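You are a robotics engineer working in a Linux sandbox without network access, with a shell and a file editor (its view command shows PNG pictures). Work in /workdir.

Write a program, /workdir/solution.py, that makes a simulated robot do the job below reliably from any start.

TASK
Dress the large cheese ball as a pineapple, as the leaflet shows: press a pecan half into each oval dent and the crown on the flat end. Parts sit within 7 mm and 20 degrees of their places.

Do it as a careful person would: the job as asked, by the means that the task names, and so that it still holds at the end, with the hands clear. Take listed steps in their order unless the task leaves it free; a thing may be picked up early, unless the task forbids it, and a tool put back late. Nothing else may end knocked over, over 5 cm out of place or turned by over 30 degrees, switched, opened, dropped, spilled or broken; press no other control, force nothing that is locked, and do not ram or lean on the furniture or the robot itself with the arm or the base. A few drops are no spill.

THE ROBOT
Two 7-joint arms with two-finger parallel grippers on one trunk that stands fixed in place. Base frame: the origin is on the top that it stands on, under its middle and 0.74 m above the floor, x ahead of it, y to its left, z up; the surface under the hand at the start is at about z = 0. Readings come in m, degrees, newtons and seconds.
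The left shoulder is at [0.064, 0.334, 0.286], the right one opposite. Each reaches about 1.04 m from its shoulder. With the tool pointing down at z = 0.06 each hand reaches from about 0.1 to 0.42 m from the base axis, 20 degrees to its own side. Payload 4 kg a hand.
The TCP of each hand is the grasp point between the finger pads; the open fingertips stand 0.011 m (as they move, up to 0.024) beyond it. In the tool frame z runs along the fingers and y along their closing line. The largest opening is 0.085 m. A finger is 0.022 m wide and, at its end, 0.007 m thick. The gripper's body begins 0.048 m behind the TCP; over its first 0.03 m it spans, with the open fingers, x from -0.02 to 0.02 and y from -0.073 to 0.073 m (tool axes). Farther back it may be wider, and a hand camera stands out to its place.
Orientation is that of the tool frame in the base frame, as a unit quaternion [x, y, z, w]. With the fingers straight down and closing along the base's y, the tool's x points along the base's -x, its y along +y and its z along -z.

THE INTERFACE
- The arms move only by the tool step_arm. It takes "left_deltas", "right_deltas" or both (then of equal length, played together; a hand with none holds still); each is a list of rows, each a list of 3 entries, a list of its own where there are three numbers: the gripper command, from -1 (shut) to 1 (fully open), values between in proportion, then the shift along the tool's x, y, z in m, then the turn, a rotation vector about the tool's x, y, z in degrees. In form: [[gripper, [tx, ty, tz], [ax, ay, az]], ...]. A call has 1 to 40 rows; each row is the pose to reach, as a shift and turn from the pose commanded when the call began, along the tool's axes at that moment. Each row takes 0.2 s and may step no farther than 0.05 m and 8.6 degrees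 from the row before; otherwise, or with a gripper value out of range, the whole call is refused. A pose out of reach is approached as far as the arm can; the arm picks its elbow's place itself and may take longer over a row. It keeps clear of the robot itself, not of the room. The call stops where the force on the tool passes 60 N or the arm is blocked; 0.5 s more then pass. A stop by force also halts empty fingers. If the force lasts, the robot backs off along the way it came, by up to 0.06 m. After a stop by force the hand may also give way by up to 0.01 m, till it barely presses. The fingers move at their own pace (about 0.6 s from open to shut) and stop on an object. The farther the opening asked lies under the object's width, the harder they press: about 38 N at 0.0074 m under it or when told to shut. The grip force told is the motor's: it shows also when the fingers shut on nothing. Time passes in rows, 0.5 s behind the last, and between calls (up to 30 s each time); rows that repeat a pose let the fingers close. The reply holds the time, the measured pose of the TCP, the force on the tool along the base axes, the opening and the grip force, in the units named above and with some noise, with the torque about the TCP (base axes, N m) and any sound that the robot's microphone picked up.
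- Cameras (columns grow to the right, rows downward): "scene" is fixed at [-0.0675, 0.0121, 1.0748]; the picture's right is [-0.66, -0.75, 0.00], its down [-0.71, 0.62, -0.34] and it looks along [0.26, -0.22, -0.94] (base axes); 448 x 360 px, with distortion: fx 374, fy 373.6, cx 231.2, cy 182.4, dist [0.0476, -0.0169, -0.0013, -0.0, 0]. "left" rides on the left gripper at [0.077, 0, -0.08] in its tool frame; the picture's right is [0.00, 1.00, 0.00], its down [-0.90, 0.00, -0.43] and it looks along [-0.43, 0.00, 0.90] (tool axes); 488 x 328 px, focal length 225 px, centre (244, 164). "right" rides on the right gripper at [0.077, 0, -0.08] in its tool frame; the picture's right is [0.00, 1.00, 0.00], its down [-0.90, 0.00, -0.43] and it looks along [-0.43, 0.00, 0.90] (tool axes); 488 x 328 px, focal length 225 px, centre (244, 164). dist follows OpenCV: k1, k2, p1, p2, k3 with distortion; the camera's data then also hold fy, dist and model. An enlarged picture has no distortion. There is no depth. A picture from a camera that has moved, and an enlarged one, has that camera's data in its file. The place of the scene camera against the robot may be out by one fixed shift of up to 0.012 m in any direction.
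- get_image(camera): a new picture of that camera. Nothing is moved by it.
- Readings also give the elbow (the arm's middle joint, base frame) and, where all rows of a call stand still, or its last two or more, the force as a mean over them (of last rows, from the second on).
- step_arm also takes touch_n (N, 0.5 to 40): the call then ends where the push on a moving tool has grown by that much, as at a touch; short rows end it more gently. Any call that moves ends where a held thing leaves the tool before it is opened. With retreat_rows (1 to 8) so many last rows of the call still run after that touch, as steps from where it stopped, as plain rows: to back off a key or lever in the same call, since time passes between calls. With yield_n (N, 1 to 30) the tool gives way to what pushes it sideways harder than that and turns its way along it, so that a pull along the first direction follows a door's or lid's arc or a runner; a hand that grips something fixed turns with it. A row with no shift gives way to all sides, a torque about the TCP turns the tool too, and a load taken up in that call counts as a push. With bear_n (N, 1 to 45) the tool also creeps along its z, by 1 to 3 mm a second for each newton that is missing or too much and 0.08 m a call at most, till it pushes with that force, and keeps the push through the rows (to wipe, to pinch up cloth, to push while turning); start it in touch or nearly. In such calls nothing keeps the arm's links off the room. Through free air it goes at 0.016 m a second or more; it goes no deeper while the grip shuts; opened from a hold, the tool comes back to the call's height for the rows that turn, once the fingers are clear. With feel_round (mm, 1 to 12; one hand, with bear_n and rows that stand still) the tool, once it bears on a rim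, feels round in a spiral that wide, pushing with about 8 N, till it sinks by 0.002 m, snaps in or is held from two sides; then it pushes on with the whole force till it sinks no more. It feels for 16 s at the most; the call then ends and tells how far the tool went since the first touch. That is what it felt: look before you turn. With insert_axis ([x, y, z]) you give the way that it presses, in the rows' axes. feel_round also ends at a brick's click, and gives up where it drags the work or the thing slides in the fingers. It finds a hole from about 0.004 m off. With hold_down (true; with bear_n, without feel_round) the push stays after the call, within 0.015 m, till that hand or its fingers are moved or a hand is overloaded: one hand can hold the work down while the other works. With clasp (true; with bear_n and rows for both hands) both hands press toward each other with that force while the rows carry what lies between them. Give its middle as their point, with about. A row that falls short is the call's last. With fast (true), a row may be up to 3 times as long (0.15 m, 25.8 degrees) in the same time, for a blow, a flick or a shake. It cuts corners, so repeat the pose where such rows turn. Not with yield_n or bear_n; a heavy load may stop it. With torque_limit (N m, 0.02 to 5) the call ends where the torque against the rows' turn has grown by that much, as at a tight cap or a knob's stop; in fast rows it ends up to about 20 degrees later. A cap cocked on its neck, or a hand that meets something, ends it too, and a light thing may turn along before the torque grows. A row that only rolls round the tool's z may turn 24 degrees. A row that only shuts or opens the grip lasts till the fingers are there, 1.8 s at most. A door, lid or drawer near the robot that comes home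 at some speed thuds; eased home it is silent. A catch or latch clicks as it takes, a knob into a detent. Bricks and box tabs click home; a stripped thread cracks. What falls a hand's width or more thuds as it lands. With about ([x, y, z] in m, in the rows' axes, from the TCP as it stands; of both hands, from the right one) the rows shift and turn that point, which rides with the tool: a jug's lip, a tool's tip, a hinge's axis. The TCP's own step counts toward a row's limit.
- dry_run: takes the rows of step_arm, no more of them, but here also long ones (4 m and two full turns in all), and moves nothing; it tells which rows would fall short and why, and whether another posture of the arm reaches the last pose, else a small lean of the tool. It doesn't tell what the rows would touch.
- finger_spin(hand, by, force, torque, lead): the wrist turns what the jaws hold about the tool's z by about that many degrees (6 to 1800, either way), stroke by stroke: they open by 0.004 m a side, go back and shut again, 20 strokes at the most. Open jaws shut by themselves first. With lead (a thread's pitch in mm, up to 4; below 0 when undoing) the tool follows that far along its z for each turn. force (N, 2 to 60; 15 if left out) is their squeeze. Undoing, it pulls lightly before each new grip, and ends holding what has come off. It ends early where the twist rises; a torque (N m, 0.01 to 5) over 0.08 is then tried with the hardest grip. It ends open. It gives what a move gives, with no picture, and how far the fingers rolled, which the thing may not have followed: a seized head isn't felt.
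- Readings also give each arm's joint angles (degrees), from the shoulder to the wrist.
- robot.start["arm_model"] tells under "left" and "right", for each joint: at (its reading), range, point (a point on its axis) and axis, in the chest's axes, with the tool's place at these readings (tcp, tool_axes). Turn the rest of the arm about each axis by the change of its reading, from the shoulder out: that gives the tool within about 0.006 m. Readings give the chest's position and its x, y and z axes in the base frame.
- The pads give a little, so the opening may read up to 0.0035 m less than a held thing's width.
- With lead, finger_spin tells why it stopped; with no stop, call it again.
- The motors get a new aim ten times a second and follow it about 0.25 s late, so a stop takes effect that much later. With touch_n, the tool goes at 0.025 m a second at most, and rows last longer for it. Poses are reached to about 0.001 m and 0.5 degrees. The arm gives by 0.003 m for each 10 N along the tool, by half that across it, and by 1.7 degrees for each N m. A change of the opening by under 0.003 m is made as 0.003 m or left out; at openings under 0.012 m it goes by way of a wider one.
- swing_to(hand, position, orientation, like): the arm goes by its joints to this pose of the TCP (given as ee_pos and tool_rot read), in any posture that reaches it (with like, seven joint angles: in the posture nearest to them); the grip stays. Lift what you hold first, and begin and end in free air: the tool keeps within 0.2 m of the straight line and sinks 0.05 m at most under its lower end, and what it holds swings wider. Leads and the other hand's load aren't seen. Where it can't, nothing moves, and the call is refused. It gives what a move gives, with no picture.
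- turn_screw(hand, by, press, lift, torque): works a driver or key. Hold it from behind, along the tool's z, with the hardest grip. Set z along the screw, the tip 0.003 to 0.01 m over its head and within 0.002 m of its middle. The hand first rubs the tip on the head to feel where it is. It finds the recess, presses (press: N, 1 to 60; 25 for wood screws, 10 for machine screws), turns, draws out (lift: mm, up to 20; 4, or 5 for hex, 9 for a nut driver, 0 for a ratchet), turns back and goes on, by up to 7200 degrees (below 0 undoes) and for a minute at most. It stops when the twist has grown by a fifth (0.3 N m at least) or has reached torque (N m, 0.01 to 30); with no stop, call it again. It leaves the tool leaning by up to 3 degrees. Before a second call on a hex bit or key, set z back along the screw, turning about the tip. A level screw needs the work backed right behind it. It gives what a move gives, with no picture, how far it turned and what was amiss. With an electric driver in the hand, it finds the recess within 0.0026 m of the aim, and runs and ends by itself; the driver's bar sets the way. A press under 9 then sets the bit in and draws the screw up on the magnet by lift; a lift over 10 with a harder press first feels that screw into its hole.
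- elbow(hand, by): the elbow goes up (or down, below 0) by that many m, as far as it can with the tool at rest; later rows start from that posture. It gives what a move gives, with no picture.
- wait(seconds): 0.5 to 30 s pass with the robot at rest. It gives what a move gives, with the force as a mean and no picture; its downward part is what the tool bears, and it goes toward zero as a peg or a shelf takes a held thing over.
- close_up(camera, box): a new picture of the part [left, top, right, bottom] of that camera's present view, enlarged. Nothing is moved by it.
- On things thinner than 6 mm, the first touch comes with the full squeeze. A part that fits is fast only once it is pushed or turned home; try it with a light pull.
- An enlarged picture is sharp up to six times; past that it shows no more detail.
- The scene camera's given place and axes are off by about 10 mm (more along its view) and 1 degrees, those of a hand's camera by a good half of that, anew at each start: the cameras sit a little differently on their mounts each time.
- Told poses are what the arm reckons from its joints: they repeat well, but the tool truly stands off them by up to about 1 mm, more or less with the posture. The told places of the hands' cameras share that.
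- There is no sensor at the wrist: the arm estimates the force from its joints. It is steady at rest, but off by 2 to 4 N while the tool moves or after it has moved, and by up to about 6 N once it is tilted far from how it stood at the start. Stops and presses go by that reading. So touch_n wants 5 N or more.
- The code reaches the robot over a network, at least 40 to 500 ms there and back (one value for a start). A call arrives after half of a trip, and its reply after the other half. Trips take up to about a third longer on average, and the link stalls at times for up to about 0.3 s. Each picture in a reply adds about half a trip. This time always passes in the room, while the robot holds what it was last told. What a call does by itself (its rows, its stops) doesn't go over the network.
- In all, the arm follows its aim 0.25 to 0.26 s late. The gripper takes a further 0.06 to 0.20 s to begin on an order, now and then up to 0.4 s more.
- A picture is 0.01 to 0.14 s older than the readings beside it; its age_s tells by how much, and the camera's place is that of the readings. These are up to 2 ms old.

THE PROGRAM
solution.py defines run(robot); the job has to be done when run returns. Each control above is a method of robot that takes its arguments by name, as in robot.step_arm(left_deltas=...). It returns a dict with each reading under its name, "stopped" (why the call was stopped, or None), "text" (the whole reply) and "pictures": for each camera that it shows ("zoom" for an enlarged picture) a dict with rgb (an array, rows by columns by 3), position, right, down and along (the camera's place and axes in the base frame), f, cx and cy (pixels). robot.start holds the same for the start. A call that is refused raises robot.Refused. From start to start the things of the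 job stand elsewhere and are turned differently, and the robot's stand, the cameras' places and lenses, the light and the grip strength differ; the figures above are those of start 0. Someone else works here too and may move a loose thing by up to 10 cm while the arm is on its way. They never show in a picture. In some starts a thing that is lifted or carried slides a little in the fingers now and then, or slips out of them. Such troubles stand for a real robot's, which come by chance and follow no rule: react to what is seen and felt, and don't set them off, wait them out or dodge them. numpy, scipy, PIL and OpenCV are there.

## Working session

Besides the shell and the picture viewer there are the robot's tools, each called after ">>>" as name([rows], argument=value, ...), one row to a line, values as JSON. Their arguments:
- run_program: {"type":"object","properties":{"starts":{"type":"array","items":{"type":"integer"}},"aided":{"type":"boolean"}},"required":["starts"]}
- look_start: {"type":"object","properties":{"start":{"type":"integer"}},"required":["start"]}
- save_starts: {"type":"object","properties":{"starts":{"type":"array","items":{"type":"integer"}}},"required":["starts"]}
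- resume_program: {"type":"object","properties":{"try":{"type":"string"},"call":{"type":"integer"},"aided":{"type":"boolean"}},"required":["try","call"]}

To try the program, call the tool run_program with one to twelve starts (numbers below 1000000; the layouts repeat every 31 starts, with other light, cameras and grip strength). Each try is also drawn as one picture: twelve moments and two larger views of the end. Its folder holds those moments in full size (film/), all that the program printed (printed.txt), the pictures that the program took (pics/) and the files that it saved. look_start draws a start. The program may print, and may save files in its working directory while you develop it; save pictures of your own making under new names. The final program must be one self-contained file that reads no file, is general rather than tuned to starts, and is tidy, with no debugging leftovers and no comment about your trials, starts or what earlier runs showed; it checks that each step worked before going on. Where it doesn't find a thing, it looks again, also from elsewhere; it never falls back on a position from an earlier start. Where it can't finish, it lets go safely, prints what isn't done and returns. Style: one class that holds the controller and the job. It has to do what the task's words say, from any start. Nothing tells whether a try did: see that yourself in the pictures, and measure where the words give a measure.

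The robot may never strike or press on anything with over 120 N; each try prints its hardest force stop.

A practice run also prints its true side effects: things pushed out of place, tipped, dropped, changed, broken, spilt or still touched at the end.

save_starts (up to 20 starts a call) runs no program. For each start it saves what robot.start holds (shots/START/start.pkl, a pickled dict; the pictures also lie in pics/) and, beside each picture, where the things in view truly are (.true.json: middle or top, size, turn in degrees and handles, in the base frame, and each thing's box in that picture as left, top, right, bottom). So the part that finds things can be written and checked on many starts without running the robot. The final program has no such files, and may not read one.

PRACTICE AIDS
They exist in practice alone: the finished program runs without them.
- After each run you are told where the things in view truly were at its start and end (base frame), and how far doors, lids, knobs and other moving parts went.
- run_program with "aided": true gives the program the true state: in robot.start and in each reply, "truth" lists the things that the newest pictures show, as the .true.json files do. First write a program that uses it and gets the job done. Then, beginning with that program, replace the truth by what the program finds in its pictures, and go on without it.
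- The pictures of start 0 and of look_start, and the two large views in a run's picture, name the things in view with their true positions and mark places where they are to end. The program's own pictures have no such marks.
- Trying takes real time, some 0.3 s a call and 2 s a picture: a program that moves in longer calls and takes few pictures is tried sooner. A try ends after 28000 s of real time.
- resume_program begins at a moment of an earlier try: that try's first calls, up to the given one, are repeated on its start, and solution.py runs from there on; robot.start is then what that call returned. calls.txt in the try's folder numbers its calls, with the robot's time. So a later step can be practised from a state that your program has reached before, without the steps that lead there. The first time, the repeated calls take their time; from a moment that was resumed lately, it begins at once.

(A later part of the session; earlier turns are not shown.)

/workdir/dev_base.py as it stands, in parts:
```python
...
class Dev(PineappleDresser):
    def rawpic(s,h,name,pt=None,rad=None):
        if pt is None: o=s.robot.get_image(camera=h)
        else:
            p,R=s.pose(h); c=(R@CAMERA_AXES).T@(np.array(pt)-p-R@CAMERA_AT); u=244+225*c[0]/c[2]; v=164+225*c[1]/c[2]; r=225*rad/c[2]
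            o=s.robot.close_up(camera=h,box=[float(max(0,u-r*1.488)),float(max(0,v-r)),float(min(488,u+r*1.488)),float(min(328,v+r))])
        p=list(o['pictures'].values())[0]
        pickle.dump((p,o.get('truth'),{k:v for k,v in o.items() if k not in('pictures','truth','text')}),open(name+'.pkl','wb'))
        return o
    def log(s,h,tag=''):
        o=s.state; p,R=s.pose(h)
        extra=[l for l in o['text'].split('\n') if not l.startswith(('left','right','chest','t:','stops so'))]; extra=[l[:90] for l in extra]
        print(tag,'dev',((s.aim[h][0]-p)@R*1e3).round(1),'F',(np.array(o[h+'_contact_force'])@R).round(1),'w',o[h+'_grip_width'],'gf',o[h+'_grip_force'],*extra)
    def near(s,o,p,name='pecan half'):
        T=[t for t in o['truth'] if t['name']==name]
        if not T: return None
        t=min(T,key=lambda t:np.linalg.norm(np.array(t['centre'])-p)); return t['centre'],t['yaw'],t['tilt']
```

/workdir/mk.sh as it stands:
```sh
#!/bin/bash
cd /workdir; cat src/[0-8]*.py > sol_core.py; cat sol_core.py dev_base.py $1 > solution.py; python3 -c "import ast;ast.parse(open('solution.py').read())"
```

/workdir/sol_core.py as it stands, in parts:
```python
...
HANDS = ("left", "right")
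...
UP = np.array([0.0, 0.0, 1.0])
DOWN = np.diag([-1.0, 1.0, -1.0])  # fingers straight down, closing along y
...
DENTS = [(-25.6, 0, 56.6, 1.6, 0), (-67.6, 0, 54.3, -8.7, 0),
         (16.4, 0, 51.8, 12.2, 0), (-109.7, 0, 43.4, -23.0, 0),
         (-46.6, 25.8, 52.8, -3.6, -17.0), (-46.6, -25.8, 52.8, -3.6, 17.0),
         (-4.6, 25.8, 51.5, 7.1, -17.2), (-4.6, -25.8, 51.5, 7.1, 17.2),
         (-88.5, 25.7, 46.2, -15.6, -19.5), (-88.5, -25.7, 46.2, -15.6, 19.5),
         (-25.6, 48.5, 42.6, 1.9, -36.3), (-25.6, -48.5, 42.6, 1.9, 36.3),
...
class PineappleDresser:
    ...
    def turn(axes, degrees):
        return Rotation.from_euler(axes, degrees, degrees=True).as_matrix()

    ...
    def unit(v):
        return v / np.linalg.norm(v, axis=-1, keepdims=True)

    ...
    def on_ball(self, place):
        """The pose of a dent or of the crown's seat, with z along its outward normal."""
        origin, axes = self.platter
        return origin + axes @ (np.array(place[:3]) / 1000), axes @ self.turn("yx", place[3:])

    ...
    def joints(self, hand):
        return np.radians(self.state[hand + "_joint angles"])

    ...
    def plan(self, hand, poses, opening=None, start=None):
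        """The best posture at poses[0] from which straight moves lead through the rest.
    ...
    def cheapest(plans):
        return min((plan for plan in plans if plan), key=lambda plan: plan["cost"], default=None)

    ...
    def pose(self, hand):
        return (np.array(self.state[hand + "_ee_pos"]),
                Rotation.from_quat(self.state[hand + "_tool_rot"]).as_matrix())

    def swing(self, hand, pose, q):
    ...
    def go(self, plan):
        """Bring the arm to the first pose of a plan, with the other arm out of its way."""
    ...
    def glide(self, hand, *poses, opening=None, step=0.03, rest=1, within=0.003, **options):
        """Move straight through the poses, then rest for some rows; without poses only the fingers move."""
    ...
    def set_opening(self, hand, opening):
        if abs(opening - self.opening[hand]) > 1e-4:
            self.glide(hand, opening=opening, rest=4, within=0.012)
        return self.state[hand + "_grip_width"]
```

```bash
cd /workdir && cat > dev_exp.py <<'EOF'
def things(o,name): return [t for t in o['truth'] if t['name']==name]
def setup(robot,di,zt=.003):
    d=Dev(robot); o=robot.start
    lf=things(o,'leaflet')[0]; Rl=d.turn('z',lf['yaw']+90); d.leaflet=(np.r_[lf['centre'][:2],0]-Rl[:,0]*.0925,Rl)
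    b=things(o,'large cheese ball'); d.platter=(np.r_[b[0]['centre'][:2],0],d.turn('z',b[0]['yaw']))
    cr=things(o,'pineapple crown')
    if cr: d.crown_axis=(np.r_[cr[0]['centre'][:2],.02],np.r_[cr[0]['centre'][:2],.075])
    for t in [t for t in things(o,'pecan half') if t['tilt']==0]:
        pc=np.array(t['centre'])-[0,0,.0048]; yaw=t['yaw']
        c,Rd=d.on_ball(DENTS[di]); n=Rd[:,2]; opts=[]
        for h in HANDS:
          for f in (0,180):
            R=d.turn('z',yaw+f)@DOWN; a=d.plan(h,[(pc+[0,0,.1],R),(pc+[0,0,.024+zt],R)],.034)
            for g in (0,180):
              R2=Rd@d.turn('z',g)@DOWN; b=a and d.plan(h,[(c+n*.08,R2),(c+n*.024,R2)],.018,a['q'])
              if a and b: opts.append(dict(a,cost=a['cost']+b['cost'],R2=R2))
        pl=d.cheapest(opts)
        if not pl: continue
        h=pl['hand']; R=pl['R2']; d.set_opening(h,.034); d.go(pl)
        d.glide(h,pl['poses'][1]); d.set_opening(h,.009); d.glide(h,pl['poses'][0])
        if d.state[h+'_grip_width']<.012: continue
        try: d.go(d.plan(h,[(c+n*.08,R),(c+n*.024,R)]))
        except Setback as e: print(e); continue
        return d,h,c,n,R
EOF
cat dev_exp.py > dev2.py; cat >> dev2.py <<'EOF'
def run(robot):
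    d,h,c,n,R=setup(robot,12)
    def depth(): return round(((d.pose(h)[0]-c)@n-.024)*1e3,1)
    def at(mm,y=0): return (c+n*(.024+mm/1000)+R[:,1]*y/1000,R)
    def look(name):
        o=d.rawpic(h,name,c,.03); return d.near(o,c),o
    rng=np.random.default_rng(3)
    d.glide(h,at(6),rest=1); d.glide(h,at(1),step=.002,rest=2,within=.01); zr=depth(); d.log(h,f'seat {zr}')
    zc=zr
    for j in range(44):
        push=(-1,.7,1.5,3,6)[rng.integers(5)]; rest=(1,12)[rng.integers(2)]; soft=rng.uniform()<.35 and push<4
        d.glide(h,at(20),within=.02); d.swing(h,at(25),d.joints(h))
        if d.state[h+'_grip_width']<.012: print('lost'); break
        if soft: d.set_opening(h,.0145)
        d.glide(h,at(zr+2),rest=0,within=.01)
        d.glide(h,at(zr-push),rest=rest,step=.001,within=.03); o=d.state; z=depth(); F=np.array(o[h+'_contact_force'])@R; gf=o[h+'_grip_force']
        t0,_=look(f'p{j}')
        d.set_opening(h,.023); t,o=look(f'o{j}'); mv=np.linalg.norm(np.array(t[0])-t0[0])*1e3
        print(j,'STUCK' if mv<2 else 'slid ',round(mv,1),'push',push,'rest',rest,'gf',gf,'zr',zr,'z',z,'after',depth(),'F',F.round(1),t0,things(o,'large cheese ball')[0]['centre'])
        d.aim[h]=d.pose(h)
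        zc=.7*zc+.3*min(zc+.5,max(z,zc-.5)) if push>1 else zc
        d.glide(h,at(zc),rest=1,within=.01); d.set_opening(h,.009); zr=depth()
EOF
./mk.sh dev2.py
```

```text
(no output)
```

>>> run_program(starts=[0], aided=true)

```text
start 0: the program ran to its end; ended at 67 s after 49 calls; force stops 0; side effects: none; picture: runs/030_start0/film.png
truly, at the start (base frame, m): large cheese ball middle [0.361, -0.223, 0.029], turned -92.0 degrees; pecan half middle [0.399, -0.002, 0.005], turned -148.0 degrees; pecan half middle [0.337, -0.458, 0.013], turned 23.0 degrees; pecan half middle [0.371, 0.065, 0.009], turned -85.0 degrees; pecan half middle [0.166, -0.213, 0.005], turned -157.0 degrees; pecan half middle [0.448, 0.013, 0.005], turned 107.0 degrees; pecan half middle [0.503, -0.594, 0.005], turned -155.0 degrees; pecan half middle [0.415, 0.065, 0.005], turned 32.0 degrees; pecan half middle [0.504, -0.276, 0.005], turned -28.0 degrees; pecan half middle [0.359, 0.248, 0.005], turned 56.0 degrees; pecan half middle [0.5, -0.023, 0.005], turned 40.0 degrees; pecan half middle [0.188, -0.01, 0.005], turned 31.0 degrees; pecan half middle [0.37, -0.524, 0.013], turned -26.0 degrees; pineapple crown middle [0.498, -0.497, 0.05], turned 180.0 degrees; pecan board middle [0.344, -0.548, 0.004], turned -99.0 degrees; leaflet middle [0.636, -0.21, 0.133], turned -90.0 degrees
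truly, at the end (base frame, m): large cheese ball middle [0.36, -0.223, 0.029], turned -92.0 degrees; pecan half middle [0.436, -0.149, 0.014], turned -84.0 degrees; pecan half middle [0.337, -0.458, 0.013], turned 23.0 degrees; pecan half middle [0.371, 0.065, 0.009], turned -85.0 degrees; pecan half middle [0.166, -0.213, 0.005], turned -157.0 degrees; pecan half middle [0.448, 0.013, 0.005], turned 107.0 degrees; pecan half middle [0.503, -0.594, 0.005], turned -155.0 degrees; pecan half middle [0.415, 0.065, 0.005], turned 32.0 degrees; pecan half middle [0.504, -0.276, 0.005], turned -28.0 degrees; pecan half middle [0.359, 0.248, 0.005], turned 56.0 degrees; pecan half middle [0.5, -0.023, 0.005], turned 40.0 degrees; pecan half middle [0.188, -0.536, 0.005], turned -35.0 degrees; pecan half middle [0.188, -0.01, 0.005], turned 31.0 degrees; pecan half middle [0.37, -0.524, 0.013], turned -26.0 degrees; pineapple crown middle [0.498, -0.497, 0.05], turned 180.0 degrees; leaflet middle [0.636, -0.21, 0.133], turned -90.0 degrees
seat 3.1 dev [0.  0.2 2.1] F [-1.5 -0.4 -2.4] w 0.0148 gf 20.3
0 slid  5.1 push 6 rest 1 gf 19.8 zr 3.1 z 2.9 after 2.8 F [ 0.2  2.1 -9.7] ([0.414, -0.156, 0.043], -86.0, 39) [0.361, -0.223, 0.029]
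1 slid  4.4 push -1 rest 12 gf 20.8 zr -0.1 z 1.1 after 1.1 F [-1.4  0.5  1. ] ([0.415, -0.155, 0.043], -86.0, 39) [0.36, -0.223, 0.029]
2 slid  5.7 push -1 rest 1 gf 21.3 zr 3.4 z 4.2 after 4.2 F [-0.9  0.6  1.8] ([0.414, -0.153, 0.043], -86.0, 39) [0.36, -0.223, 0.029]
3 STUCK 0.0 push 3 rest 1 gf 0.0 zr 3.2 z 0.3 after 0.4 F [-1.1  1.4  1.3] ([0.436, -0.149, 0.014], -84.0, 8) [0.36, -0.223, 0.029]
lost
```

```bash
cd /workdir && python3 - <<'EOF'
s=open('/workdir/dev2.py').read()
s=s.replace("        d.aim[h]=d.pose(h)\n","")
s=s.replace("d.glide(h,at(zc),rest=1,within=.01); d.set_opening(h,.009)","d.swing(h,at(zc),d.joints(h)); d.set_opening(h,.009)")
s=s.replace("d.glide(h,at(20),within=.02); d.swing(h,at(25),d.joints(h))","d.glide(h,at(20),within=.02)")
s=s.replace("zc=.7*zc+.3*min(zc+.5,max(z,zc-.5)) if push>1 else zc","pass")
s=s.replace("    zc=zr\n","    zc=zr-.3\n")
open('/workdir/dev2.py','w').write(s)
EOF
./mk.sh dev2.py
```

```text
(no output)
```

>>> run_program(starts=[0], aided=true)

```text
start 0: the program ran to its end; ended at 61 s after 44 calls; force stops 0; side effects: none; picture: runs/031_start0/film.png
truly, at the start (base frame, m): large cheese ball middle [0.361, -0.223, 0.029], turned -92.0 degrees; pecan half middle [0.399, -0.002, 0.005], turned -148.0 degrees; pecan half middle [0.337, -0.458, 0.013], turned 23.0 degrees; pecan half middle [0.371, 0.065, 0.009], turned -85.0 degrees; pecan half middle [0.166, -0.213, 0.005], turned -157.0 degrees; pecan half middle [0.448, 0.013, 0.005], turned 107.0 degrees; pecan half middle [0.503, -0.594, 0.005], turned -155.0 degrees; pecan half middle [0.415, 0.065, 0.005], turned 32.0 degrees; pecan half middle [0.504, -0.276, 0.005], turned -28.0 degrees; pecan half middle [0.359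, 0.248, 0.005], turned 56.0 degrees; pecan half middle [0.5, -0.023, 0.005], turned 40.0 degrees; pecan half middle [0.188, -0.01, 0.005], turned 31.0 degrees; pecan half middle [0.37, -0.524, 0.013], turned -26.0 degrees; pineapple crown middle [0.498, -0.497, 0.05], turned 180.0 degrees; pecan board middle [0.344, -0.548, 0.004], turned -99.0 degrees; leaflet middle [0.636, -0.21, 0.133], turned -90.0 degrees
truly, at the end (base frame, m): large cheese ball middle [0.361, -0.223, 0.029], turned -92.0 degrees; pecan half middle [0.443, -0.149, 0.015], turned -90.0 degrees; pecan half middle [0.337, -0.458, 0.013], turned 23.0 degrees; pecan half middle [0.371, 0.065, 0.009], turned -85.0 degrees; pecan half middle [0.166, -0.213, 0.005], turned -157.0 degrees; pecan half middle [0.448, 0.013, 0.005], turned 107.0 degrees; pecan half middle [0.503, -0.594, 0.005], turned -155.0 degrees; pecan half middle [0.415, 0.065, 0.005], turned 32.0 degrees; pecan half middle [0.504, -0.276, 0.005], turned -28.0 degrees; pecan half middle [0.359, 0.248, 0.005], turned 56.0 degrees; pecan half middle [0.5, -0.023, 0.005], turned 40.0 degrees; pecan half middle [0.188, -0.536, 0.005], turned -35.0 degrees; pecan half middle [0.188, -0.01, 0.005], turned 31.0 degrees; pecan half middle [0.37, -0.524, 0.013], turned -26.0 degrees; pineapple crown middle [0.498, -0.497, 0.05], turned 180.0 degrees; leaflet middle [0.636, -0.21, 0.133], turned -90.0 degrees
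seat 2.4 dev [ 0.  -0.3  1.4] F [-0.2 -1.1 -4.4] w 0.0148 gf 20.3
0 slid  5.1 push 6 rest 1 gf 20.4 zr 2.4 z 2.2 after 2.1 F [-0.5  2.3 -8.5] ([0.414, -0.156, 0.043], -85.0, 39) [0.361, -0.223, 0.029]
1 slid  5.1 push -1 rest 12 gf 20.4 zr 2.4 z 3.4 after 3.4 F [-0.  -1.1  0.7] ([0.415, -0.154, 0.044], -86.0, 39) [0.361, -0.223, 0.029]
2 slid  3.7 push -1 rest 1 gf 21.2 zr 2.2 z 2.9 after 3.1 F [-1.3  0.1 -0.1] ([0.415, -0.152, 0.043], -86.0, 39) [0.361, -0.223, 0.029]
3 STUCK 0.0 push 3 rest 1 gf 0.0 zr 2.0 z 0.3 after -0.0 F [-2.2  0.3 -2.1] ([0.443, -0.149, 0.015], -91.0, 155) [0.361, -0.223, 0.029]
lost
```

```bash
cd /workdir && cat dev_exp.py > dev2.py; cat >> dev2.py <<'EOF'
def run(robot):
    d,h,c,n,R=setup(robot,12)
    def depth(): return round(((d.pose(h)[0]-c)@n-.024)*1e3,1)
    def at(mm,y=0,x=0): return (c+n*(.024+mm/1000)+R[:,1]*y/1000+R[:,0]*x/1000,R)
    def look(name):
        o=d.rawpic(h,name,c,.03); return d.near(o,c),o
    rng=np.random.default_rng(4)
    d.glide(h,at(6),rest=1); d.glide(h,at(1),step=.002,rest=2,within=.01); zr=depth(); d.log(h,f'seat {zr}')
    zc=zr-.2; soft=False
    for j in range(44):
        push=(.7,1.5,3,6)[rng.integers(4)]; rest=(1,12)[rng.integers(2)]
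        if soft: push=min(push,1.5)
        d.glide(h,at(20),within=.02)
        if d.state[h+'_grip_width']<.012: print('lost'); break
        d.glide(h,at(zr+2),rest=0,within=.01)
        d.glide(h,at(zr-push),rest=rest,step=.001,within=.03); o=d.state; z=depth(); F=np.array(o[h+'_contact_force'])@R; gf=o[h+'_grip_force']
        t0,_=look(f'p{j}')
        d.set_opening(h,.023); t,o=look(f'o{j}'); mv=np.linalg.norm(np.array(t[0])-t0[0])*1e3
        print(j,'STUCK' if mv<2 else 'slid ',round(mv,1),'push',push,'rest',rest,'gf',gf,'zr',zr,'z',z,'after',depth(),'F',F.round(1),t0,things(o,'large cheese ball')[0]['centre'])
        if np.linalg.norm(t[0]-c)>.015: break
        soft=rng.uniform()<.3
        d.swing(h,at(zc,0,(t[0]-c)@R[:,0]*1e3),d.joints(h)); d.set_opening(h,.0135 if soft else .009); zr=depth()
EOF
./mk.sh dev2.py
```

```text
(no output)
```

>>> run_program(starts=[0], aided=true)

```text
start 0: the program ran to its end; ended at 454 s after 362 calls; force stops 0; side effects: dress pecan0 is still touched; picture: runs/032_start0/film.png
truly, at the start (base frame, m): large cheese ball middle [0.361, -0.223, 0.029], turned -92.0 degrees; pecan half middle [0.399, -0.002, 0.005], turned -148.0 degrees; pecan half middle [0.337, -0.458, 0.013], turned 23.0 degrees; pecan half middle [0.371, 0.065, 0.009], turned -85.0 degrees; pecan half middle [0.166, -0.213, 0.005], turned -157.0 degrees; pecan half middle [0.448, 0.013, 0.005], turned 107.0 degrees; pecan half middle [0.503, -0.594, 0.005], turned -155.0 degrees; pecan half middle [0.415, 0.065, 0.005], turned 32.0 degrees; pecan half middle [0.504, -0.276, 0.005], turned -28.0 degrees; pecan half middle [0.359, 0.248, 0.005], turned 56.0 degrees; pecan half middle [0.5, -0.023, 0.005], turned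 40.0 degrees; pecan half middle [0.188, -0.01, 0.005], turned 31.0 degrees; pecan half middle [0.37, -0.524, 0.013], turned -26.0 degrees; pineapple crown middle [0.498, -0.497, 0.05], turned 180.0 degrees; pecan board middle [0.344, -0.548, 0.004], turned -99.0 degrees; leaflet middle [0.636, -0.21, 0.133], turned -90.0 degrees
truly, at the end (base frame, m): large cheese ball middle [0.363, -0.22, 0.029], turned -91.0 degrees; pecan half middle [0.415, -0.149, 0.043], turned -85.0 degrees; pecan half middle [0.337, -0.458, 0.013], turned 23.0 degrees; pecan half middle [0.371, 0.065, 0.009], turned -85.0 degrees; pecan half middle [0.166, -0.213, 0.005], turned -157.0 degrees; pecan half middle [0.448, 0.013, 0.005], turned 107.0 degrees; pecan half middle [0.503, -0.594, 0.005], turned -155.0 degrees; pecan half middle [0.415, 0.065, 0.005], turned 32.0 degrees; pecan half middle [0.504, -0.276, 0.005], turned -28.0 degrees; pecan half middle [0.359, 0.248, 0.005], turned 56.0 degrees; pecan half middle [0.5, -0.023, 0.005], turned 40.0 degrees; pecan half middle [0.188, -0.536, 0.005], turned -35.0 degrees; pecan half middle [0.188, -0.01, 0.005], turned 31.0 degrees; pecan half middle [0.37, -0.524, 0.013], turned -26.0 degrees; pineapple crown middle [0.498, -0.497, 0.05], turned 180.0 degrees; leaflet middle [0.636, -0.21, 0.133], turned -90.0 degrees
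86.0, 39) [0.363, -0.221, 0.029]
26 STUCK 0.0 push 1.5 rest 12 gf 4.3 zr 2.7 z 2.6 after 1.4 F [-1.8 -0.8 -3.1] ([0.415, -0.154, 0.043], -86.0, 39) [0.363, -0.221, 0.029]
27 slid  4.4 push 0.7 rest 12 gf 21.5 zr 2.8 z 2.9 after 2.2 F [-2.  -2.1 -2.3] ([0.415, -0.156, 0.044], -86.0, 39) [0.363, -0.221, 0.029]
28 STUCK 0.0 push 1.5 rest 1 gf 4.2 zr 2.3 z 1.9 after 0.7 F [-1.6  0.7 -2.7] ([0.415, -0.156, 0.043], -86.0, 39) [0.362, -0.221, 0.029]
29 STUCK 0.0 push 0.7 rest 12 gf 21.7 zr 2.7 z 2.6 after 2.1 F [ 2.8 -0.6 -0.7] ([0.415, -0.157, 0.044], -85.0, 39) [0.362, -0.221, 0.029]
30 STUCK 0.0 push 3 rest 1 gf 22.0 zr 2.7 z 2.9 after 2.8 F [-0.5 -1.5 -4.9] ([0.415, -0.157, 0.043], -85.0, 39) [0.362, -0.221, 0.029]
31 slid  4.4 push 6 rest 12 gf 21.5 zr 2.8 z 2.4 after 2.3 F [-1.1 -0.1 -9.6] ([0.415, -0.157, 0.044], -85.0, 39) [0.362, -0.221, 0.029]
32 STUCK 0.0 push 1.5 rest 1 gf 21.7 zr 2.7 z 2.5 after 1.1 F [-1.8 -1.2 -3.2] ([0.415, -0.155, 0.043], -85.0, 39) [0.363, -0.221, 0.029]
33 slid  4.4 push 3 rest 1 gf 22.5 zr 2.6 z 2.5 after 2.6 F [-1.   2.5 -5.5] ([0.415, -0.157, 0.044], -85.0, 39) [0.363, -0.221, 0.029]
34 slid  4.4 push 6 rest 12 gf 22.4 zr 2.7 z 2.4 after 2.3 F [-1.  -0.7 -9.6] ([0.415, -0.156, 0.044], -85.0, 39) [0.363, -0.221, 0.029]
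35 STUCK 0.0 push 1.5 rest 1 gf 22.2 zr 2.6 z 2.4 after 0.8 F [-0.6 -0.2 -2.9] ([0.415, -0.155, 0.043], -86.0, 39) [0.363, -0.221, 0.029]
36 STUCK 0.0 push 0.7 rest 12 gf 4.7 zr 2.2 z 2.0 after 2.1 F [-2.4  1.6 -2.4] ([0.415, -0.157, 0.044], -85.0, 39) [0.363, -0.221, 0.029]
37 STUCK 0.0 push 1.5 rest 1 gf 21.9 zr 2.4 z 2.5 after 1.1 F [-2.4  0.9 -2.2] ([0.415, -0.155, 0.044], -86.0, 39) [0.363, -0.221, 0.029]
38 STUCK 0.0 push 0.7 rest 1 gf 22.2 zr 2.4 z 2.4 after 1.9 F [ 1.4  2.  -2.4] ([0.415, -0.157, 0.044], -86.0, 39) [0.363, -0.22, 0.029]
39 STUCK 0.0 push 1.5 rest 12 gf 21.4 zr 2.7 z 2.7 after 1.4 F [-1.5  0.  -3. ] ([0.415, -0.156, 0.044], -86.0, 39) [0.363, -0.22, 0.029]
40 slid  4.7 push 3 rest 1 gf 21.6 zr 2.7 z 2.7 after 2.8 F [ 0.4 -1.3 -5.2] ([0.415, -0.157, 0.044], -86.0, 39) [0.363, -0.22, 0.029]
41 slid  4.4 push 3 rest 1 gf 18.8 zr 2.3 z 2.3 after 2.3 F [-0.5  1.4 -5.6] ([0.415, -0.155, 0.044], -86.0, 39) [0.363, -0.22, 0.029]
42 slid  4.4 push 6 rest 1 gf 21.9 zr 2.7 z 2.4 after 2.4 F [-0.8  1.4 -9.9] ([0.415, -0.153, 0.044], -85.0, 39) [0.363, -0.22, 0.029]
43 slid  4.4 push 3 rest 12 gf 21.9 zr 2.9 z 2.7 after 2.7 F [-0.7  1.4 -6.1] ([0.415, -0.153, 0.044], -86.0, 39) [0.363, -0.22, 0.029]
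```

```bash
cd /workdir; cut -c1-150 runs/032*/printed.txt
```

```text
seat 2.6 dev [ 0.2 -0.5  1.6] F [-3.1  1.7 -3. ] w 0.0144 gf 20.0
0 STUCK 0.0 push 3 rest 12 gf 20.2 zr 2.6 z 2.6 after 2.6 F [-1.7  0.3 -5.1] ([0.415, -0.156, 0.043], -86.0, 39) [0.361, -0.223, 0.029]
1 STUCK 0.0 push 6 rest 12 gf 20.3 zr 2.4 z 1.4 after 1.4 F [-1.4 -0.  -8. ] ([0.414, -0.156, 0.043], -86.0, 39) [0.361, -0.223, 0.029]
2 STUCK 0.0 push 1.5 rest 12 gf 4.2 zr 2.6 z 2.4 after 0.9 F [-1.5 -1.1 -1.7] ([0.415, -0.157, 0.043], -86.0, 39) [0.361, -0.223, 0.029]
3 slid  4.6 push 3 rest 12 gf 21.7 zr 2.2 z 2.1 after 2.1 F [-2.   1.7 -5.5] ([0.414, -0.157, 0.043], -86.0, 39) [0.361, -0.223, 0.029]
4 STUCK 0.0 push 1.5 rest 12 gf 4.5 zr 2.7 z 2.7 after 1.5 F [-1.7 -1.2 -3.1] ([0.414, -0.156, 0.043], -87.0, 39) [0.361, -0.223, 0.029]
5 slid  4.9 push 1.5 rest 12 gf 21.5 zr 3.0 z 2.8 after 1.4 F [-1.2  1.4 -3.2] ([0.414, -0.157, 0.043], -86.0, 39) [0.361, -0.223, 0.029]
6 STUCK 0.0 push 6 rest 1 gf 21.8 zr 2.8 z 2.5 after 2.5 F [-1.7  1.3 -7.4] ([0.414, -0.154, 0.043], -86.0, 39) [0.361, -0.223, 0.029]
7 slid  3.7 push 6 rest 12 gf 22.0 zr 3.4 z 2.7 after 2.6 F [-1.3 -0.1 -8.7] ([0.415, -0.157, 0.043], -86.0, 39) [0.361, -0.222, 0.029]
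8 slid  3.7 push 3 rest 12 gf 21.6 zr 2.7 z 2.5 after 2.5 F [-1.1  0.5 -4.9] ([0.415, -0.156, 0.043], -86.0, 39) [0.362, -0.222, 0.029]
9 STUCK 0.0 push 3 rest 1 gf 22.1 zr 2.6 z 2.6 after 2.6 F [-1.6 -0.7 -3.6] ([0.415, -0.155, 0.043], -86.0, 39) [0.362, -0.222, 0.029]
10 STUCK 0.0 push 1.5 rest 12 gf 21.8 zr 2.9 z 2.8 after 1.3 F [ 1.2 -0.5 -1.9] ([0.415, -0.157, 0.043], -86.0, 39) [0.362, -0.222, 0.029]
11 STUCK 0.0 push 0.7 rest 12 gf 21.8 zr 2.1 z 2.2 after 2.0 F [ 2.7 -1.4 -1.1] ([0.415, -0.157, 0.043], -86.0, 39) [0.362, -0.222, 0.029]
12 STUCK 0.0 push 1.5 rest 1 gf 4.6 zr 2.9 z 2.6 after 1.6 F [ 1.6 -0.4 -1.7] ([0.415, -0.157, 0.044], -86.0, 39) [0.362, -0.222, 0.029]
13 STUCK 0.0 push 6 rest 12 gf 22.0 zr 2.8 z 2.1 after 2.1 F [-0.9 -0.  -8.3] ([0.415, -0.156, 0.044], -86.0, 39) [0.362, -0.222, 0.029]
14 STUCK 0.0 push 6 rest 1 gf 21.7 zr 2.7 z 2.3 after 2.1 F [-1.1  0.3 -9.5] ([0.415, -0.157, 0.044], -86.0, 39) [0.362, -0.222, 0.029]
15 STUCK 0.0 push 0.7 rest 12 gf 4.8 zr 2.2 z 2.4 after 1.1 F [ 0.3 -1.5  0.5] ([0.415, -0.157, 0.044], -86.0, 39) [0.362, -0.222, 0.029]
16 slid  4.4 push 6 rest 12 gf 21.8 zr 2.2 z 1.8 after 1.8 F [ 1.  -0.4 -7.9] ([0.415, -0.156, 0.044], -86.0, 39) [0.362, -0.222, 0.029]
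17 STUCK 0.0 push 0.7 rest 1 gf 22.0 zr 2.6 z 2.6 after 2.0 F [-1.2  1.3 -1.4] ([0.415, -0.155, 0.043], -86.0, 39) [0.362, -0.222, 0.029]
18 STUCK 0.0 push 0.7 rest 1 gf 21.9 zr 2.4 z 2.5 after 2.0 F [-1.3  1.  -2.2] ([0.415, -0.156, 0.043], -86.0, 39) [0.362, -0.222, 0.029]
19 STUCK 0.0 push 0.7 rest 1 gf 22.1 zr 3.0 z 2.7 after 2.0 F [ 0.5  2.1 -1.9] ([0.415, -0.157, 0.044], -86.0, 39) [0.362, -0.221, 0.029]
20 STUCK 0.0 push 1.5 rest 12 gf 4.5 zr 3.1 z 2.4 after 1.4 F [-3.6  0.1 -0.9] ([0.416, -0.157, 0.043], -86.0, 39) [0.362, -0.221, 0.029]
21 slid  4.7 push 3 rest 1 gf 22.3 zr 1.9 z 1.9 after 2.0 F [ 0.6  0.8 -3.4] ([0.415, -0.157, 0.044], -86.0, 39) [0.362, -0.221, 0.029]
22 STUCK 1.0 push 1.5 rest 1 gf 21.7 zr 1.9 z 2.1 after 0.9 F [-0.6 -1.5 -2.9] ([0.415, -0.155, 0.044], -86.0, 39) [0.362, -0.221, 0.029]
23 STUCK 0.0 push 1.5 rest 1 gf 4.8 zr 2.6 z 2.3 after 1.0 F [-2.6  0.3 -2.3] ([0.415, -0.156, 0.044], -86.0, 39) [0.362, -0.221, 0.029]
24 STUCK 0.0 push 0.7 rest 12 gf 21.8 zr 2.2 z 2.4 after 1.0 F [-1.9  2.1 -2.2] ([0.415, -0.157, 0.044], -86.0, 39) [0.363, -0.221, 0.029]
25 slid  4.4 push 3 rest 12 gf 22.5 zr 2.3 z 2.2 after 2.1 F [-1.1  0.2 -3.6] ([0.415, -0.156, 0.044], -86.0, 39) [0.363, -0.221, 0.029]
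26 STUCK 0.0 push 1.5 rest 12 gf 4.3 zr 2.7 z 2.6 after 1.4 F [-1.8 -0.8 -3.1] ([0.415, -0.154, 0.043], -86.0, 39) [0.363, -0.221, 0.029]
27 slid  4.4 push 0.7 rest 12 gf 21.5 zr 2.8 z 2.9 after 2.2 F [-2.  -2.1 -2.3] ([0.415, -0.156, 0.044], -86.0, 39) [0.363, -0.221, 0.029]
28 STUCK 0.0 push 1.5 rest 1 gf 4.2 zr 2.3 z 1.9 after 0.7 F [-1.6  0.7 -2.7] ([0.415, -0.156, 0.043], -86.0, 39) [0.362, -0.221, 0.029]
29 STUCK 0.0 push 0.7 rest 12 gf 21.7 zr 2.7 z 2.6 after 2.1 F [ 2.8 -0.6 -0.7] ([0.415, -0.157, 0.044], -85.0, 39) [0.362, -0.221, 0.029]
30 STUCK 0.0 push 3 rest 1 gf 22.0 zr 2.7 z 2.9 after 2.8 F [-0.5 -1.5 -4.9] ([0.415, -0.157, 0.043], -85.0, 39) [0.362, -0.221, 0.029]
31 slid  4.4 push 6 rest 12 gf 21.5 zr 2.8 z 2.4 after 2.3 F [-1.1 -0.1 -9.6] ([0.415, -0.157, 0.044], -85.0, 39) [0.362, -0.221, 0.029]
32 STUCK 0.0 push 1.5 rest 1 gf 21.7 zr 2.7 z 2.5 after 1.1 F [-1.8 -1.2 -3.2] ([0.415, -0.155, 0.043], -85.0, 39) [0.363, -0.221, 0.029]
33 slid  4.4 push 3 rest 1 gf 22.5 zr 2.6 z 2.5 after 2.6 F [-1.   2.5 -5.5] ([0.415, -0.157, 0.044], -85.0, 39) [0.363, -0.221, 0.029]
34 slid  4.4 push 6 rest 12 gf 22.4 zr 2.7 z 2.4 after 2.3 F [-1.  -0.7 -9.6] ([0.415, -0.156, 0.044], -85.0, 39) [0.363, -0.221, 0.029]
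35 STUCK 0.0 push 1.5 rest 1 gf 22.2 zr 2.6 z 2.4 after 0.8 F [-0.6 -0.2 -2.9] ([0.415, -0.155, 0.043], -86.0, 39) [0.363, -0.221, 0.029]
36 STUCK 0.0 push 0.7 rest 12 gf 4.7 zr 2.2 z 2.0 after 2.1 F [-2.4  1.6 -2.4] ([0.415, -0.157, 0.044], -85.0, 39) [0.363, -0.221, 0.029]
37 STUCK 0.0 push 1.5 rest 1 gf 21.9 zr 2.4 z 2.5 after 1.1 F [-2.4  0.9 -2.2] ([0.415, -0.155, 0.044], -86.0, 39) [0.363, -0.221, 0.029]
38 STUCK 0.0 push 0.7 rest 1 gf 22.2 zr 2.4 z 2.4 after 1.9 F [ 1.4  2.  -2.4] ([0.415, -0.157, 0.044], -86.0, 39) [0.363, -0.22, 0.029]
39 STUCK 0.0 push 1.5 rest 12 gf 21.4 zr 2.7 z 2.7 after 1.4 F [-1.5  0.  -3. ] ([0.415, -0.156, 0.044], -86.0, 39) [0.363, -0.22, 0.029]
40 slid  4.7 push 3 rest 1 gf 21.6 zr 2.7 z 2.7 after 2.8 F [ 0.4 -1.3 -5.2] ([0.415, -0.157, 0.044], -86.0, 39) [0.363, -0.22, 0.029]
41 slid  4.4 push 3 rest 1 gf 18.8 zr 2.3 z 2.3 after 2.3 F [-0.5  1.4 -5.6] ([0.415, -0.155, 0.044], -86.0, 39) [0.363, -0.22, 0.029]
42 slid  4.4 push 6 rest 1 gf 21.9 zr 2.7 z 2.4 after 2.4 F [-0.8  1.4 -9.9] ([0.415, -0.153, 0.044], -85.0, 39) [0.363, -0.22, 0.029]
43 slid  4.4 push 3 rest 12 gf 21.9 zr 2.9 z 2.7 after 2.7 F [-0.7  1.4 -6.1] ([0.415, -0.153, 0.044], -86.0, 39) [0.363, -0.22, 0.029]
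```

```bash
cd /workdir && cat dev_exp.py > dev2.py; cat >> dev2.py <<'EOF'
def run(robot):
    d,h,c,n,R=setup(robot,12)
    def depth(): return round(((d.pose(h)[0]-c)@n-.024)*1e3,1)
    def at(mm,y=0,x=0): return (c+n*(.024+mm/1000)+R[:,1]*y/1000+R[:,0]*x/1000,R)
    def look(name):
        o=d.rawpic(h,name,c,.02); return d.near(o,c),o
    d.glide(h,at(6),rest=1); d.glide(h,at(1.5),step=.002,rest=2,within=.01); zr=depth(); d.log(h,f'seat {zr}')
    zc=zr-.2
    for k in range(5):
        d.set_opening(h,.023); t,o=look('a')
        if np.linalg.norm(t[0]-c-n*.0045)<.003: break
        d.swing(h,at(zc),d.joints(h)); d.set_opening(h,.0135); d.glide(h,at(zc-1.2),step=.001,within=.01)
    print([x for x in o['truth'] if x['centre']==t[0]])
    d.swing(h,at(3),d.joints(h))
    t,o=look('n0'); print('n0',t)
    for j,y in enumerate((3.3,3.8,4.3,5.3,6.5)):
        d.glide(h,at(3,y),step=.002,rest=2); t,o=look(f'n{j+1}a'); print(y,((d.pose(h)[0]-c)@R[:,1]*1e3).round(1),t)
        d.glide(h,at(3,0),step=.002,rest=2); t,o=look(f'n{j+1}b'); print('  back',t)
    d.glide(h,at(25)); d.set_opening(h,.006)
    y=(t[0]-c)@R[:,1]*1e3
    for j,push in enumerate((1,1,1,2,2,2,4,4,4,7,7,7,12,12,12)):
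        d.glide(h,at(10.5,y),rest=0); d.glide(h,at(8.3-push,y),step=.001,rest=2,within=.03); d.log(h,f'top {push} {depth()}')
        try: d.glide(h,at(25,y),step=.004,within=.03)
        except Setback as e: print(e); d.glide(h,at(25,y))
        t,o=look(f't{j}'); print('   ',t)
        if np.linalg.norm(t[0]-c)>.015: break
EOF
./mk.sh dev2.py
```

```text
(no output)
```

>>> run_program(starts=[0], aided=true)

```text
start 0: the program ran to its end; ended at 135 s after 96 calls; force stops 0; side effects: none; picture: runs/033_start0/film.png
truly, at the start (base frame, m): large cheese ball middle [0.361, -0.223, 0.029], turned -92.0 degrees; pecan half middle [0.399, -0.002, 0.005], turned -148.0 degrees; pecan half middle [0.337, -0.458, 0.013], turned 23.0 degrees; pecan half middle [0.371, 0.065, 0.009], turned -85.0 degrees; pecan half middle [0.166, -0.213, 0.005], turned -157.0 degrees; pecan half middle [0.448, 0.013, 0.005], turned 107.0 degrees; pecan half middle [0.503, -0.594, 0.005], turned -155.0 degrees; pecan half middle [0.415, 0.065, 0.005], turned 32.0 degrees; pecan half middle [0.504, -0.276, 0.005], turned -28.0 degrees; pecan half middle [0.359, 0.248, 0.005], turned 56.0 degrees; pecan half middle [0.5, -0.023, 0.005], turned 40.0 degrees; pecan half middle [0.188, -0.01, 0.005], turned 31.0 degrees; pecan half middle [0.37, -0.524, 0.013], turned -26.0 degrees; pineapple crown middle [0.498, -0.497, 0.05], turned 180.0 degrees; pecan board middle [0.344, -0.548, 0.004], turned -99.0 degrees; leaflet middle [0.636, -0.21, 0.133], turned -90.0 degrees
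truly, at the end (base frame, m): large cheese ball middle [0.361, -0.223, 0.029], turned -92.0 degrees; pecan half middle [0.416, -0.152, 0.041], turned -86.0 degrees; pecan half middle [0.337, -0.458, 0.013], turned 23.0 degrees; pecan half middle [0.371, 0.065, 0.009], turned -85.0 degrees; pecan half middle [0.166, -0.213, 0.005], turned -157.0 degrees; pecan half middle [0.448, 0.013, 0.005], turned 107.0 degrees; pecan half middle [0.503, -0.594, 0.005], turned -155.0 degrees; pecan half middle [0.415, 0.065, 0.005], turned 32.0 degrees; pecan half middle [0.504, -0.276, 0.005], turned -28.0 degrees; pecan half middle [0.359, 0.248, 0.005], turned 56.0 degrees; pecan half middle [0.5, -0.023, 0.005], turned 40.0 degrees; pecan half middle [0.188, -0.536, 0.005], turned -35.0 degrees; pecan half middle [0.188, -0.01, 0.005], turned 31.0 degrees; pecan half middle [0.37, -0.524, 0.013], turned -26.0 degrees; pineapple crown middle [0.498, -0.497, 0.05], turned 180.0 degrees; leaflet middle [0.636, -0.21, 0.133], turned -90.0 degrees
seat 3.6 dev [0.1 0.1 2.1] F [-1.4  1.6 -3.9] w 0.0144 gf 20.1
[{'name': 'pecan half', 'centre': [0.415, -0.156, 0.043], 'size': [0.03, 0.018, 0.009], 'yaw': -86.0, 'tilt': 39, 'foot_top_z': [0.032, 0.054]}]
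n0 ([0.415, -0.156, 0.043], -86.0, 39)
3.3 3.1 ([0.415, -0.156, 0.043], -86.0, 39)
  back ([0.415, -0.156, 0.043], -86.0, 39)
3.8 3.5 ([0.415, -0.156, 0.043], -86.0, 39)
  back ([0.415, -0.156, 0.043], -86.0, 39)
4.3 3.8 ([0.415, -0.156, 0.043], -86.0, 39)
  back ([0.418, -0.155, 0.04], -86.0, 39)
5.3 4.8 ([0.414, -0.154, 0.043], -86.0, 39)
  back ([0.414, -0.154, 0.043], -86.0, 39)
6.5 6.6 ([0.412, -0.153, 0.044], -86.0, 39)
  back ([0.416, -0.152, 0.041], -86.0, 39)
top 1 9.2 dev [0.4 0.3 1.9] F [-1.9  0.1 -2.7] w 0.005 gf 0.0
    ([0.416, -0.152, 0.041], -86.0, 39)
top 1 9.3 dev [0.5 0.2 2. ] F [ 0.2  0.1 -2.9] w 0.005 gf 0.5
    ([0.416, -0.152, 0.041], -86.0, 39)
top 1 9.3 dev [0.5 0.4 2. ] F [-1.9  0.2 -1.9] w 0.005 gf 0.4
    ([0.416, -0.152, 0.041], -86.0, 39)
top 2 9.1 dev [0.3 0.  2.8] F [-1.3 -1.5 -5.8] w 0.005 gf 0.2
    ([0.416, -0.152, 0.041], -86.0, 39)
top 2 9.1 dev [-0.   0.5  2.8] F [-0.8 -0.6 -5.6] w 0.005 gf 0.6
    ([0.416, -0.152, 0.041], -86.0, 39)
top 2 9.0 dev [0.2 0.3 2.7] F [ 0.7  0.4 -5.2] w 0.005 gf 0.5
    ([0.416, -0.152, 0.041], -86.0, 39)
top 4 9.0 dev [0.1 0.  4.7] F [ 0.3  0.6 -7.5] w 0.005 gf 0.4
    ([0.416, -0.152, 0.041], -86.0, 39)
top 4 8.9 dev [0.2 0.3 4.6] F [ 2.2 -0.7 -8.6] w 0.005 gf 0.5
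    ([0.416, -0.152, 0.041], -86.0, 39)
top 4 9.0 dev [-0.2  0.3  4.7] F [ 0.9 -0.2 -6.5] w 0.005 gf 1.1
    ([0.416, -0.152, 0.041], -86.0, 39)
top 7 8.8 dev [0.  0.3 7.5] F [  0.2   1.3 -13.4] w 0.005 gf 0.7
    ([0.416, -0.152, 0.041], -86.0, 39)
top 7 8.8 dev [-0.1  0.4  7.5] F [  1.5   1.1 -14. ] w 0.005 gf 0.5
    ([0.416, -0.152, 0.041], -86.0, 39)
top 7 8.8 dev [-0.1  0.4  7.5] F [ -1.2  -0.9 -11.6] w 0.005 gf 0.9
    ([0.416, -0.152, 0.041], -86.0, 39)
top 12 8.8 dev [-0.   0.4 12.5] F [  0.7   3.6 -19. ] w 0.005 gf 0.8
    ([0.416, -0.152, 0.041], -86.0, 39)
top 12 8.6 dev [-0.1  0.5 12.3] F [  1.6   2.8 -20. ] w 0.005 gf 0.8
    ([0.416, -0.152, 0.041], -86.0, 39)
top 12 8.8 dev [-0.   0.3 12.5] F [  0.8   3.  -19.7] w 0.005 gf 1.4
    ([0.416, -0.152, 0.041], -86.0, 39)
```

```bash
cd /workdir && cat > dev2.py <<'EOF'
def run(robot):
    d=Dev(robot); h='right'
    d.leaflet=(np.array([.544,-.21,0]),np.eye(3)); d.platter=(np.array([.361,-.223,0]),d.turn('z',-92.3))
    c,Rd=d.on_ball((60.2,0,26.7,60,0)); n=Rd[:,2]; d.opening[h]=.075
    z=-n; x=d.unit(UP-z*(UP@z)); R=np.c_[x,np.cross(z,x),z]
    def depth(): return round(((d.pose(h)[0]-c)@n-.0605)*1e3,1)
    def at(mm,y=0,x=0): return (c+n*(.0605+mm/1000)+R[:,1]*y/1000+R[:,0]*x/1000,R)
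    def look(name):
        o=d.rawpic(h,name); return d.near(o,c,'pineapple crown'),d.near(o,c,'large cheese ball')
    pl=d.plan(h,[(c+n*.15,R),(c+n*.06,R)]); d.go(pl)
    d.glide(h,at(0),rest=3); print(look('a'))
    for y in (9,10,11,12,13,14,16):
        d.glide(h,at(0,y),step=.002,rest=3,within=.02); d.log(h,f'side {y}'); print('    ',look(f's{y}'))
        d.glide(h,at(0,y-4),step=.002,rest=3,within=.02); print('    back',look(f'b{y}'))
    d.glide(h,at(0,0),at(80)); print(look('e'))
EOF
./mk.sh dev2.py
```

```text
(no output)
```

>>> resume_program(try="020_start0", call=40, aided=true)

```text
start 0: the program ran to its end; ended at 96 s after 33 calls; force stops 0; side effects: none; picture: runs/034_start0/film.png
truly, at the start (base frame, m): large cheese ball middle [0.361, -0.223, 0.029], turned -92.0 degrees; pecan half middle [0.399, -0.002, 0.005], turned -148.0 degrees; pecan half middle [0.337, -0.458, 0.013], turned 23.0 degrees; pecan half middle [0.371, 0.065, 0.009], turned -85.0 degrees; pecan half middle [0.166, -0.213, 0.005], turned -157.0 degrees; pecan half middle [0.448, 0.013, 0.005], turned 107.0 degrees; pecan half middle [0.503, -0.594, 0.005], turned -155.0 degrees; pecan half middle [0.415, 0.065, 0.005], turned 32.0 degrees; pecan half middle [0.504, -0.276, 0.005], turned -28.0 degrees; pecan half middle [0.359, 0.248, 0.005], turned 56.0 degrees; pecan half middle [0.5, -0.023, 0.005], turned 40.0 degrees; pecan half middle [0.188, -0.01, 0.005], turned 31.0 degrees; pecan half middle [0.37, -0.524, 0.013], turned -26.0 degrees; pineapple crown middle [0.498, -0.497, 0.05], turned 180.0 degrees; pecan board middle [0.344, -0.548, 0.004], turned -99.0 degrees; leaflet middle [0.636, -0.21, 0.133], turned -90.0 degrees
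truly, at the end (base frame, m): large cheese ball middle [0.361, -0.223, 0.029], turned -92.0 degrees; pecan half middle [0.399, -0.002, 0.005], turned -148.0 degrees; pecan half middle [0.337, -0.458, 0.013], turned 23.0 degrees; pecan half middle [0.371, 0.065, 0.009], turned -85.0 degrees; pecan half middle [0.166, -0.213, 0.005], turned -157.0 degrees; pecan half middle [0.448, 0.013, 0.005], turned 107.0 degrees; pecan half middle [0.503, -0.594, 0.005], turned -155.0 degrees; pecan half middle [0.415, 0.065, 0.005], turned 32.0 degrees; pecan half middle [0.504, -0.276, 0.005], turned -28.0 degrees; pecan half middle [0.359, 0.248, 0.005], turned 56.0 degrees; pecan half middle [0.5, -0.023, 0.005], turned 40.0 degrees; pecan half middle [0.188, -0.01, 0.005], turned 31.0 degrees; pineapple crown middle [0.365, -0.338, 0.032], turned 37.0 degrees; pecan board middle [0.344, -0.548, 0.004], turned -99.0 degrees; leaflet middle [0.636, -0.21, 0.133], turned -90.0 degrees; pecan board middle [0.287, 0.124, 0.004], turned -92.0 degrees
(([0.358, -0.325, 0.05], 87.0, 60), ([0.361, -0.223, 0.029], -92.0, 0))
side 9 dev [0.6 0.3 0.1] F [ 1.  -1.9 -1.3] w 0.0749 gf 0.1
     (([0.358, -0.325, 0.05], 87.0, 60), ([0.361, -0.223, 0.029], -92.0, 0))
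    back (([0.358, -0.325, 0.05], 87.0, 60), ([0.361, -0.223, 0.029], -92.0, 0))
side 10 dev [ 0.2  0.3 -0.2] F [ 2.5 -1.1 -0.9] w 0.0749 gf 0.1
     (([0.358, -0.325, 0.05], 87.0, 60), ([0.361, -0.223, 0.029], -92.0, 0))
    back (([0.358, -0.325, 0.05], 87.0, 60), ([0.361, -0.223, 0.029], -92.0, 0))
side 11 dev [0.4 0.1 0.2] F [ 2.7 -1.3 -0.9] w 0.0749 gf 0.1
     (([0.358, -0.325, 0.05], 87.0, 60), ([0.361, -0.223, 0.029], -92.0, 0))
    back (([0.358, -0.325, 0.05], 87.0, 60), ([0.361, -0.223, 0.029], -92.0, 0))
side 12 dev [0.2 0.4 0. ] F [ 2.7 -3.3 -0.5] w 0.0752 gf 1.0
     (([0.358, -0.325, 0.05], 87.0, 60), ([0.361, -0.223, 0.029], -92.0, 0))
    back (([0.358, -0.325, 0.05], 87.0, 60), ([0.361, -0.223, 0.029], -92.0, 0))
side 13 dev [ 0.5  1.2 -0. ] F [ 3.3 -3.8 -1.9] w 0.0752 gf 1.6
     (([0.358, -0.325, 0.05], 87.0, 60), ([0.361, -0.223, 0.029], -92.0, 0))
    back (([0.358, -0.325, 0.05], 87.0, 60), ([0.361, -0.223, 0.029], -92.0, 0))
side 14 dev [0.  0.2 0.1] F [ 4.  -1.1 -1. ] w 0.0749 gf 0.1
     (([0.365, -0.338, 0.032], 37.0, 79), ([0.361, -0.223, 0.029], -92.0, 0))
    back (([0.365, -0.338, 0.032], 37.0, 79), ([0.361, -0.223, 0.029], -92.0, 0))
side 16 dev [-0.4 -0.   0. ] F [ 2.4 -2.  -2.1] w 0.0749 gf 0.0
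     (([0.365, -0.338, 0.032], 37.0, 79), ([0.361, -0.223, 0.029], -92.0, 0))
    back (([0.365, -0.338, 0.032], 37.0, 79), ([0.361, -0.223, 0.029], -92.0, 0))
(([0.365, -0.338, 0.032], 37.0, 79), ([0.361, -0.223, 0.029], -92.0, 0))
```

```bash
cd /workdir && cat dev_exp.py > dev2.py; cat >> dev2.py <<'EOF'
def run(robot):
    d,h,c,n,R=setup(robot,0)
    def depth(): return round(((d.pose(h)[0]-c)@n-.024)*1e3,1)
    def at(mm,y=0,x=0): return (c+n*(.024+mm/1000)+R[:,1]*y/1000+R[:,0]*x/1000,R)
    def look(name):
        o=d.rawpic(h,name,c,.02); p=o['pictures']['zoom']; im=cv2.GaussianBlur(p['rgb'].astype(float),(0,0),1.5)
        m=(im[...,0]>1.35*im[...,1])&(im[...,0]>1.5*im[...,2]); m[:60]=0; m[125:]=0
        v,u=np.nonzero(m); ray=np.array(p['along'])+np.array(p['right'])*(u.mean()-p['cx'])/p['f']+np.array(p['down'])*(v.mean()-p['cy'])/p['f']
        P=np.array(p['position']); X=P+ray*((c+n*.005-P)@n)/(ray@n)
        return round((X-c)@R[:,1]*1e3,2)
    def probe(tag):
        d.set_opening(h,.023); d.swing(h,at(10),d.joints(h)); d.glide(h,at(3),rest=1); y0=look('a'); out=[]
        for y in np.arange(2,7.1,.5):
            d.glide(h,at(3,y),rest=2,within=.02); o=d.state
            out.append((float(y),round(float((d.pose(h)[0]-c)@R[:,1]*1e3),1),round(float(np.array(o[h+'_contact_force'])@R[:,1]),1),o[h+'_grip_force'],round(float(look('a')-y0),1)))
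            if abs(out[-1][-1])>1.2: break
        print(tag,'(aim,y,Fy,gf,moved)'); [print('    ',x) for x in out]
        d.glide(h,at(3,0),rest=1,within=.02)
    d.glide(h,at(6),rest=1); d.glide(h,at(1.5),step=.002,rest=2,within=.01); zr=depth(); d.log(h,f'seat {zr}')
    probe('light in-grip')
    for push in (2,4,7,11):
        d.set_opening(h,.009); d.set_opening(h,.023); d.glide(h,at(20)); d.set_opening(h,.004)
        d.glide(h,at(11),rest=0); d.glide(h,at(8.3-push),step=.002,rest=8,within=.03); d.log(h,f'top {push} {depth()}')
        try: d.glide(h,at(20),step=.004,within=.03)
        except Setback as e: print(e); d.glide(h,at(20))
        probe(f'top {push}')
EOF
./mk.sh dev2.py
```

```text
(no output)
```

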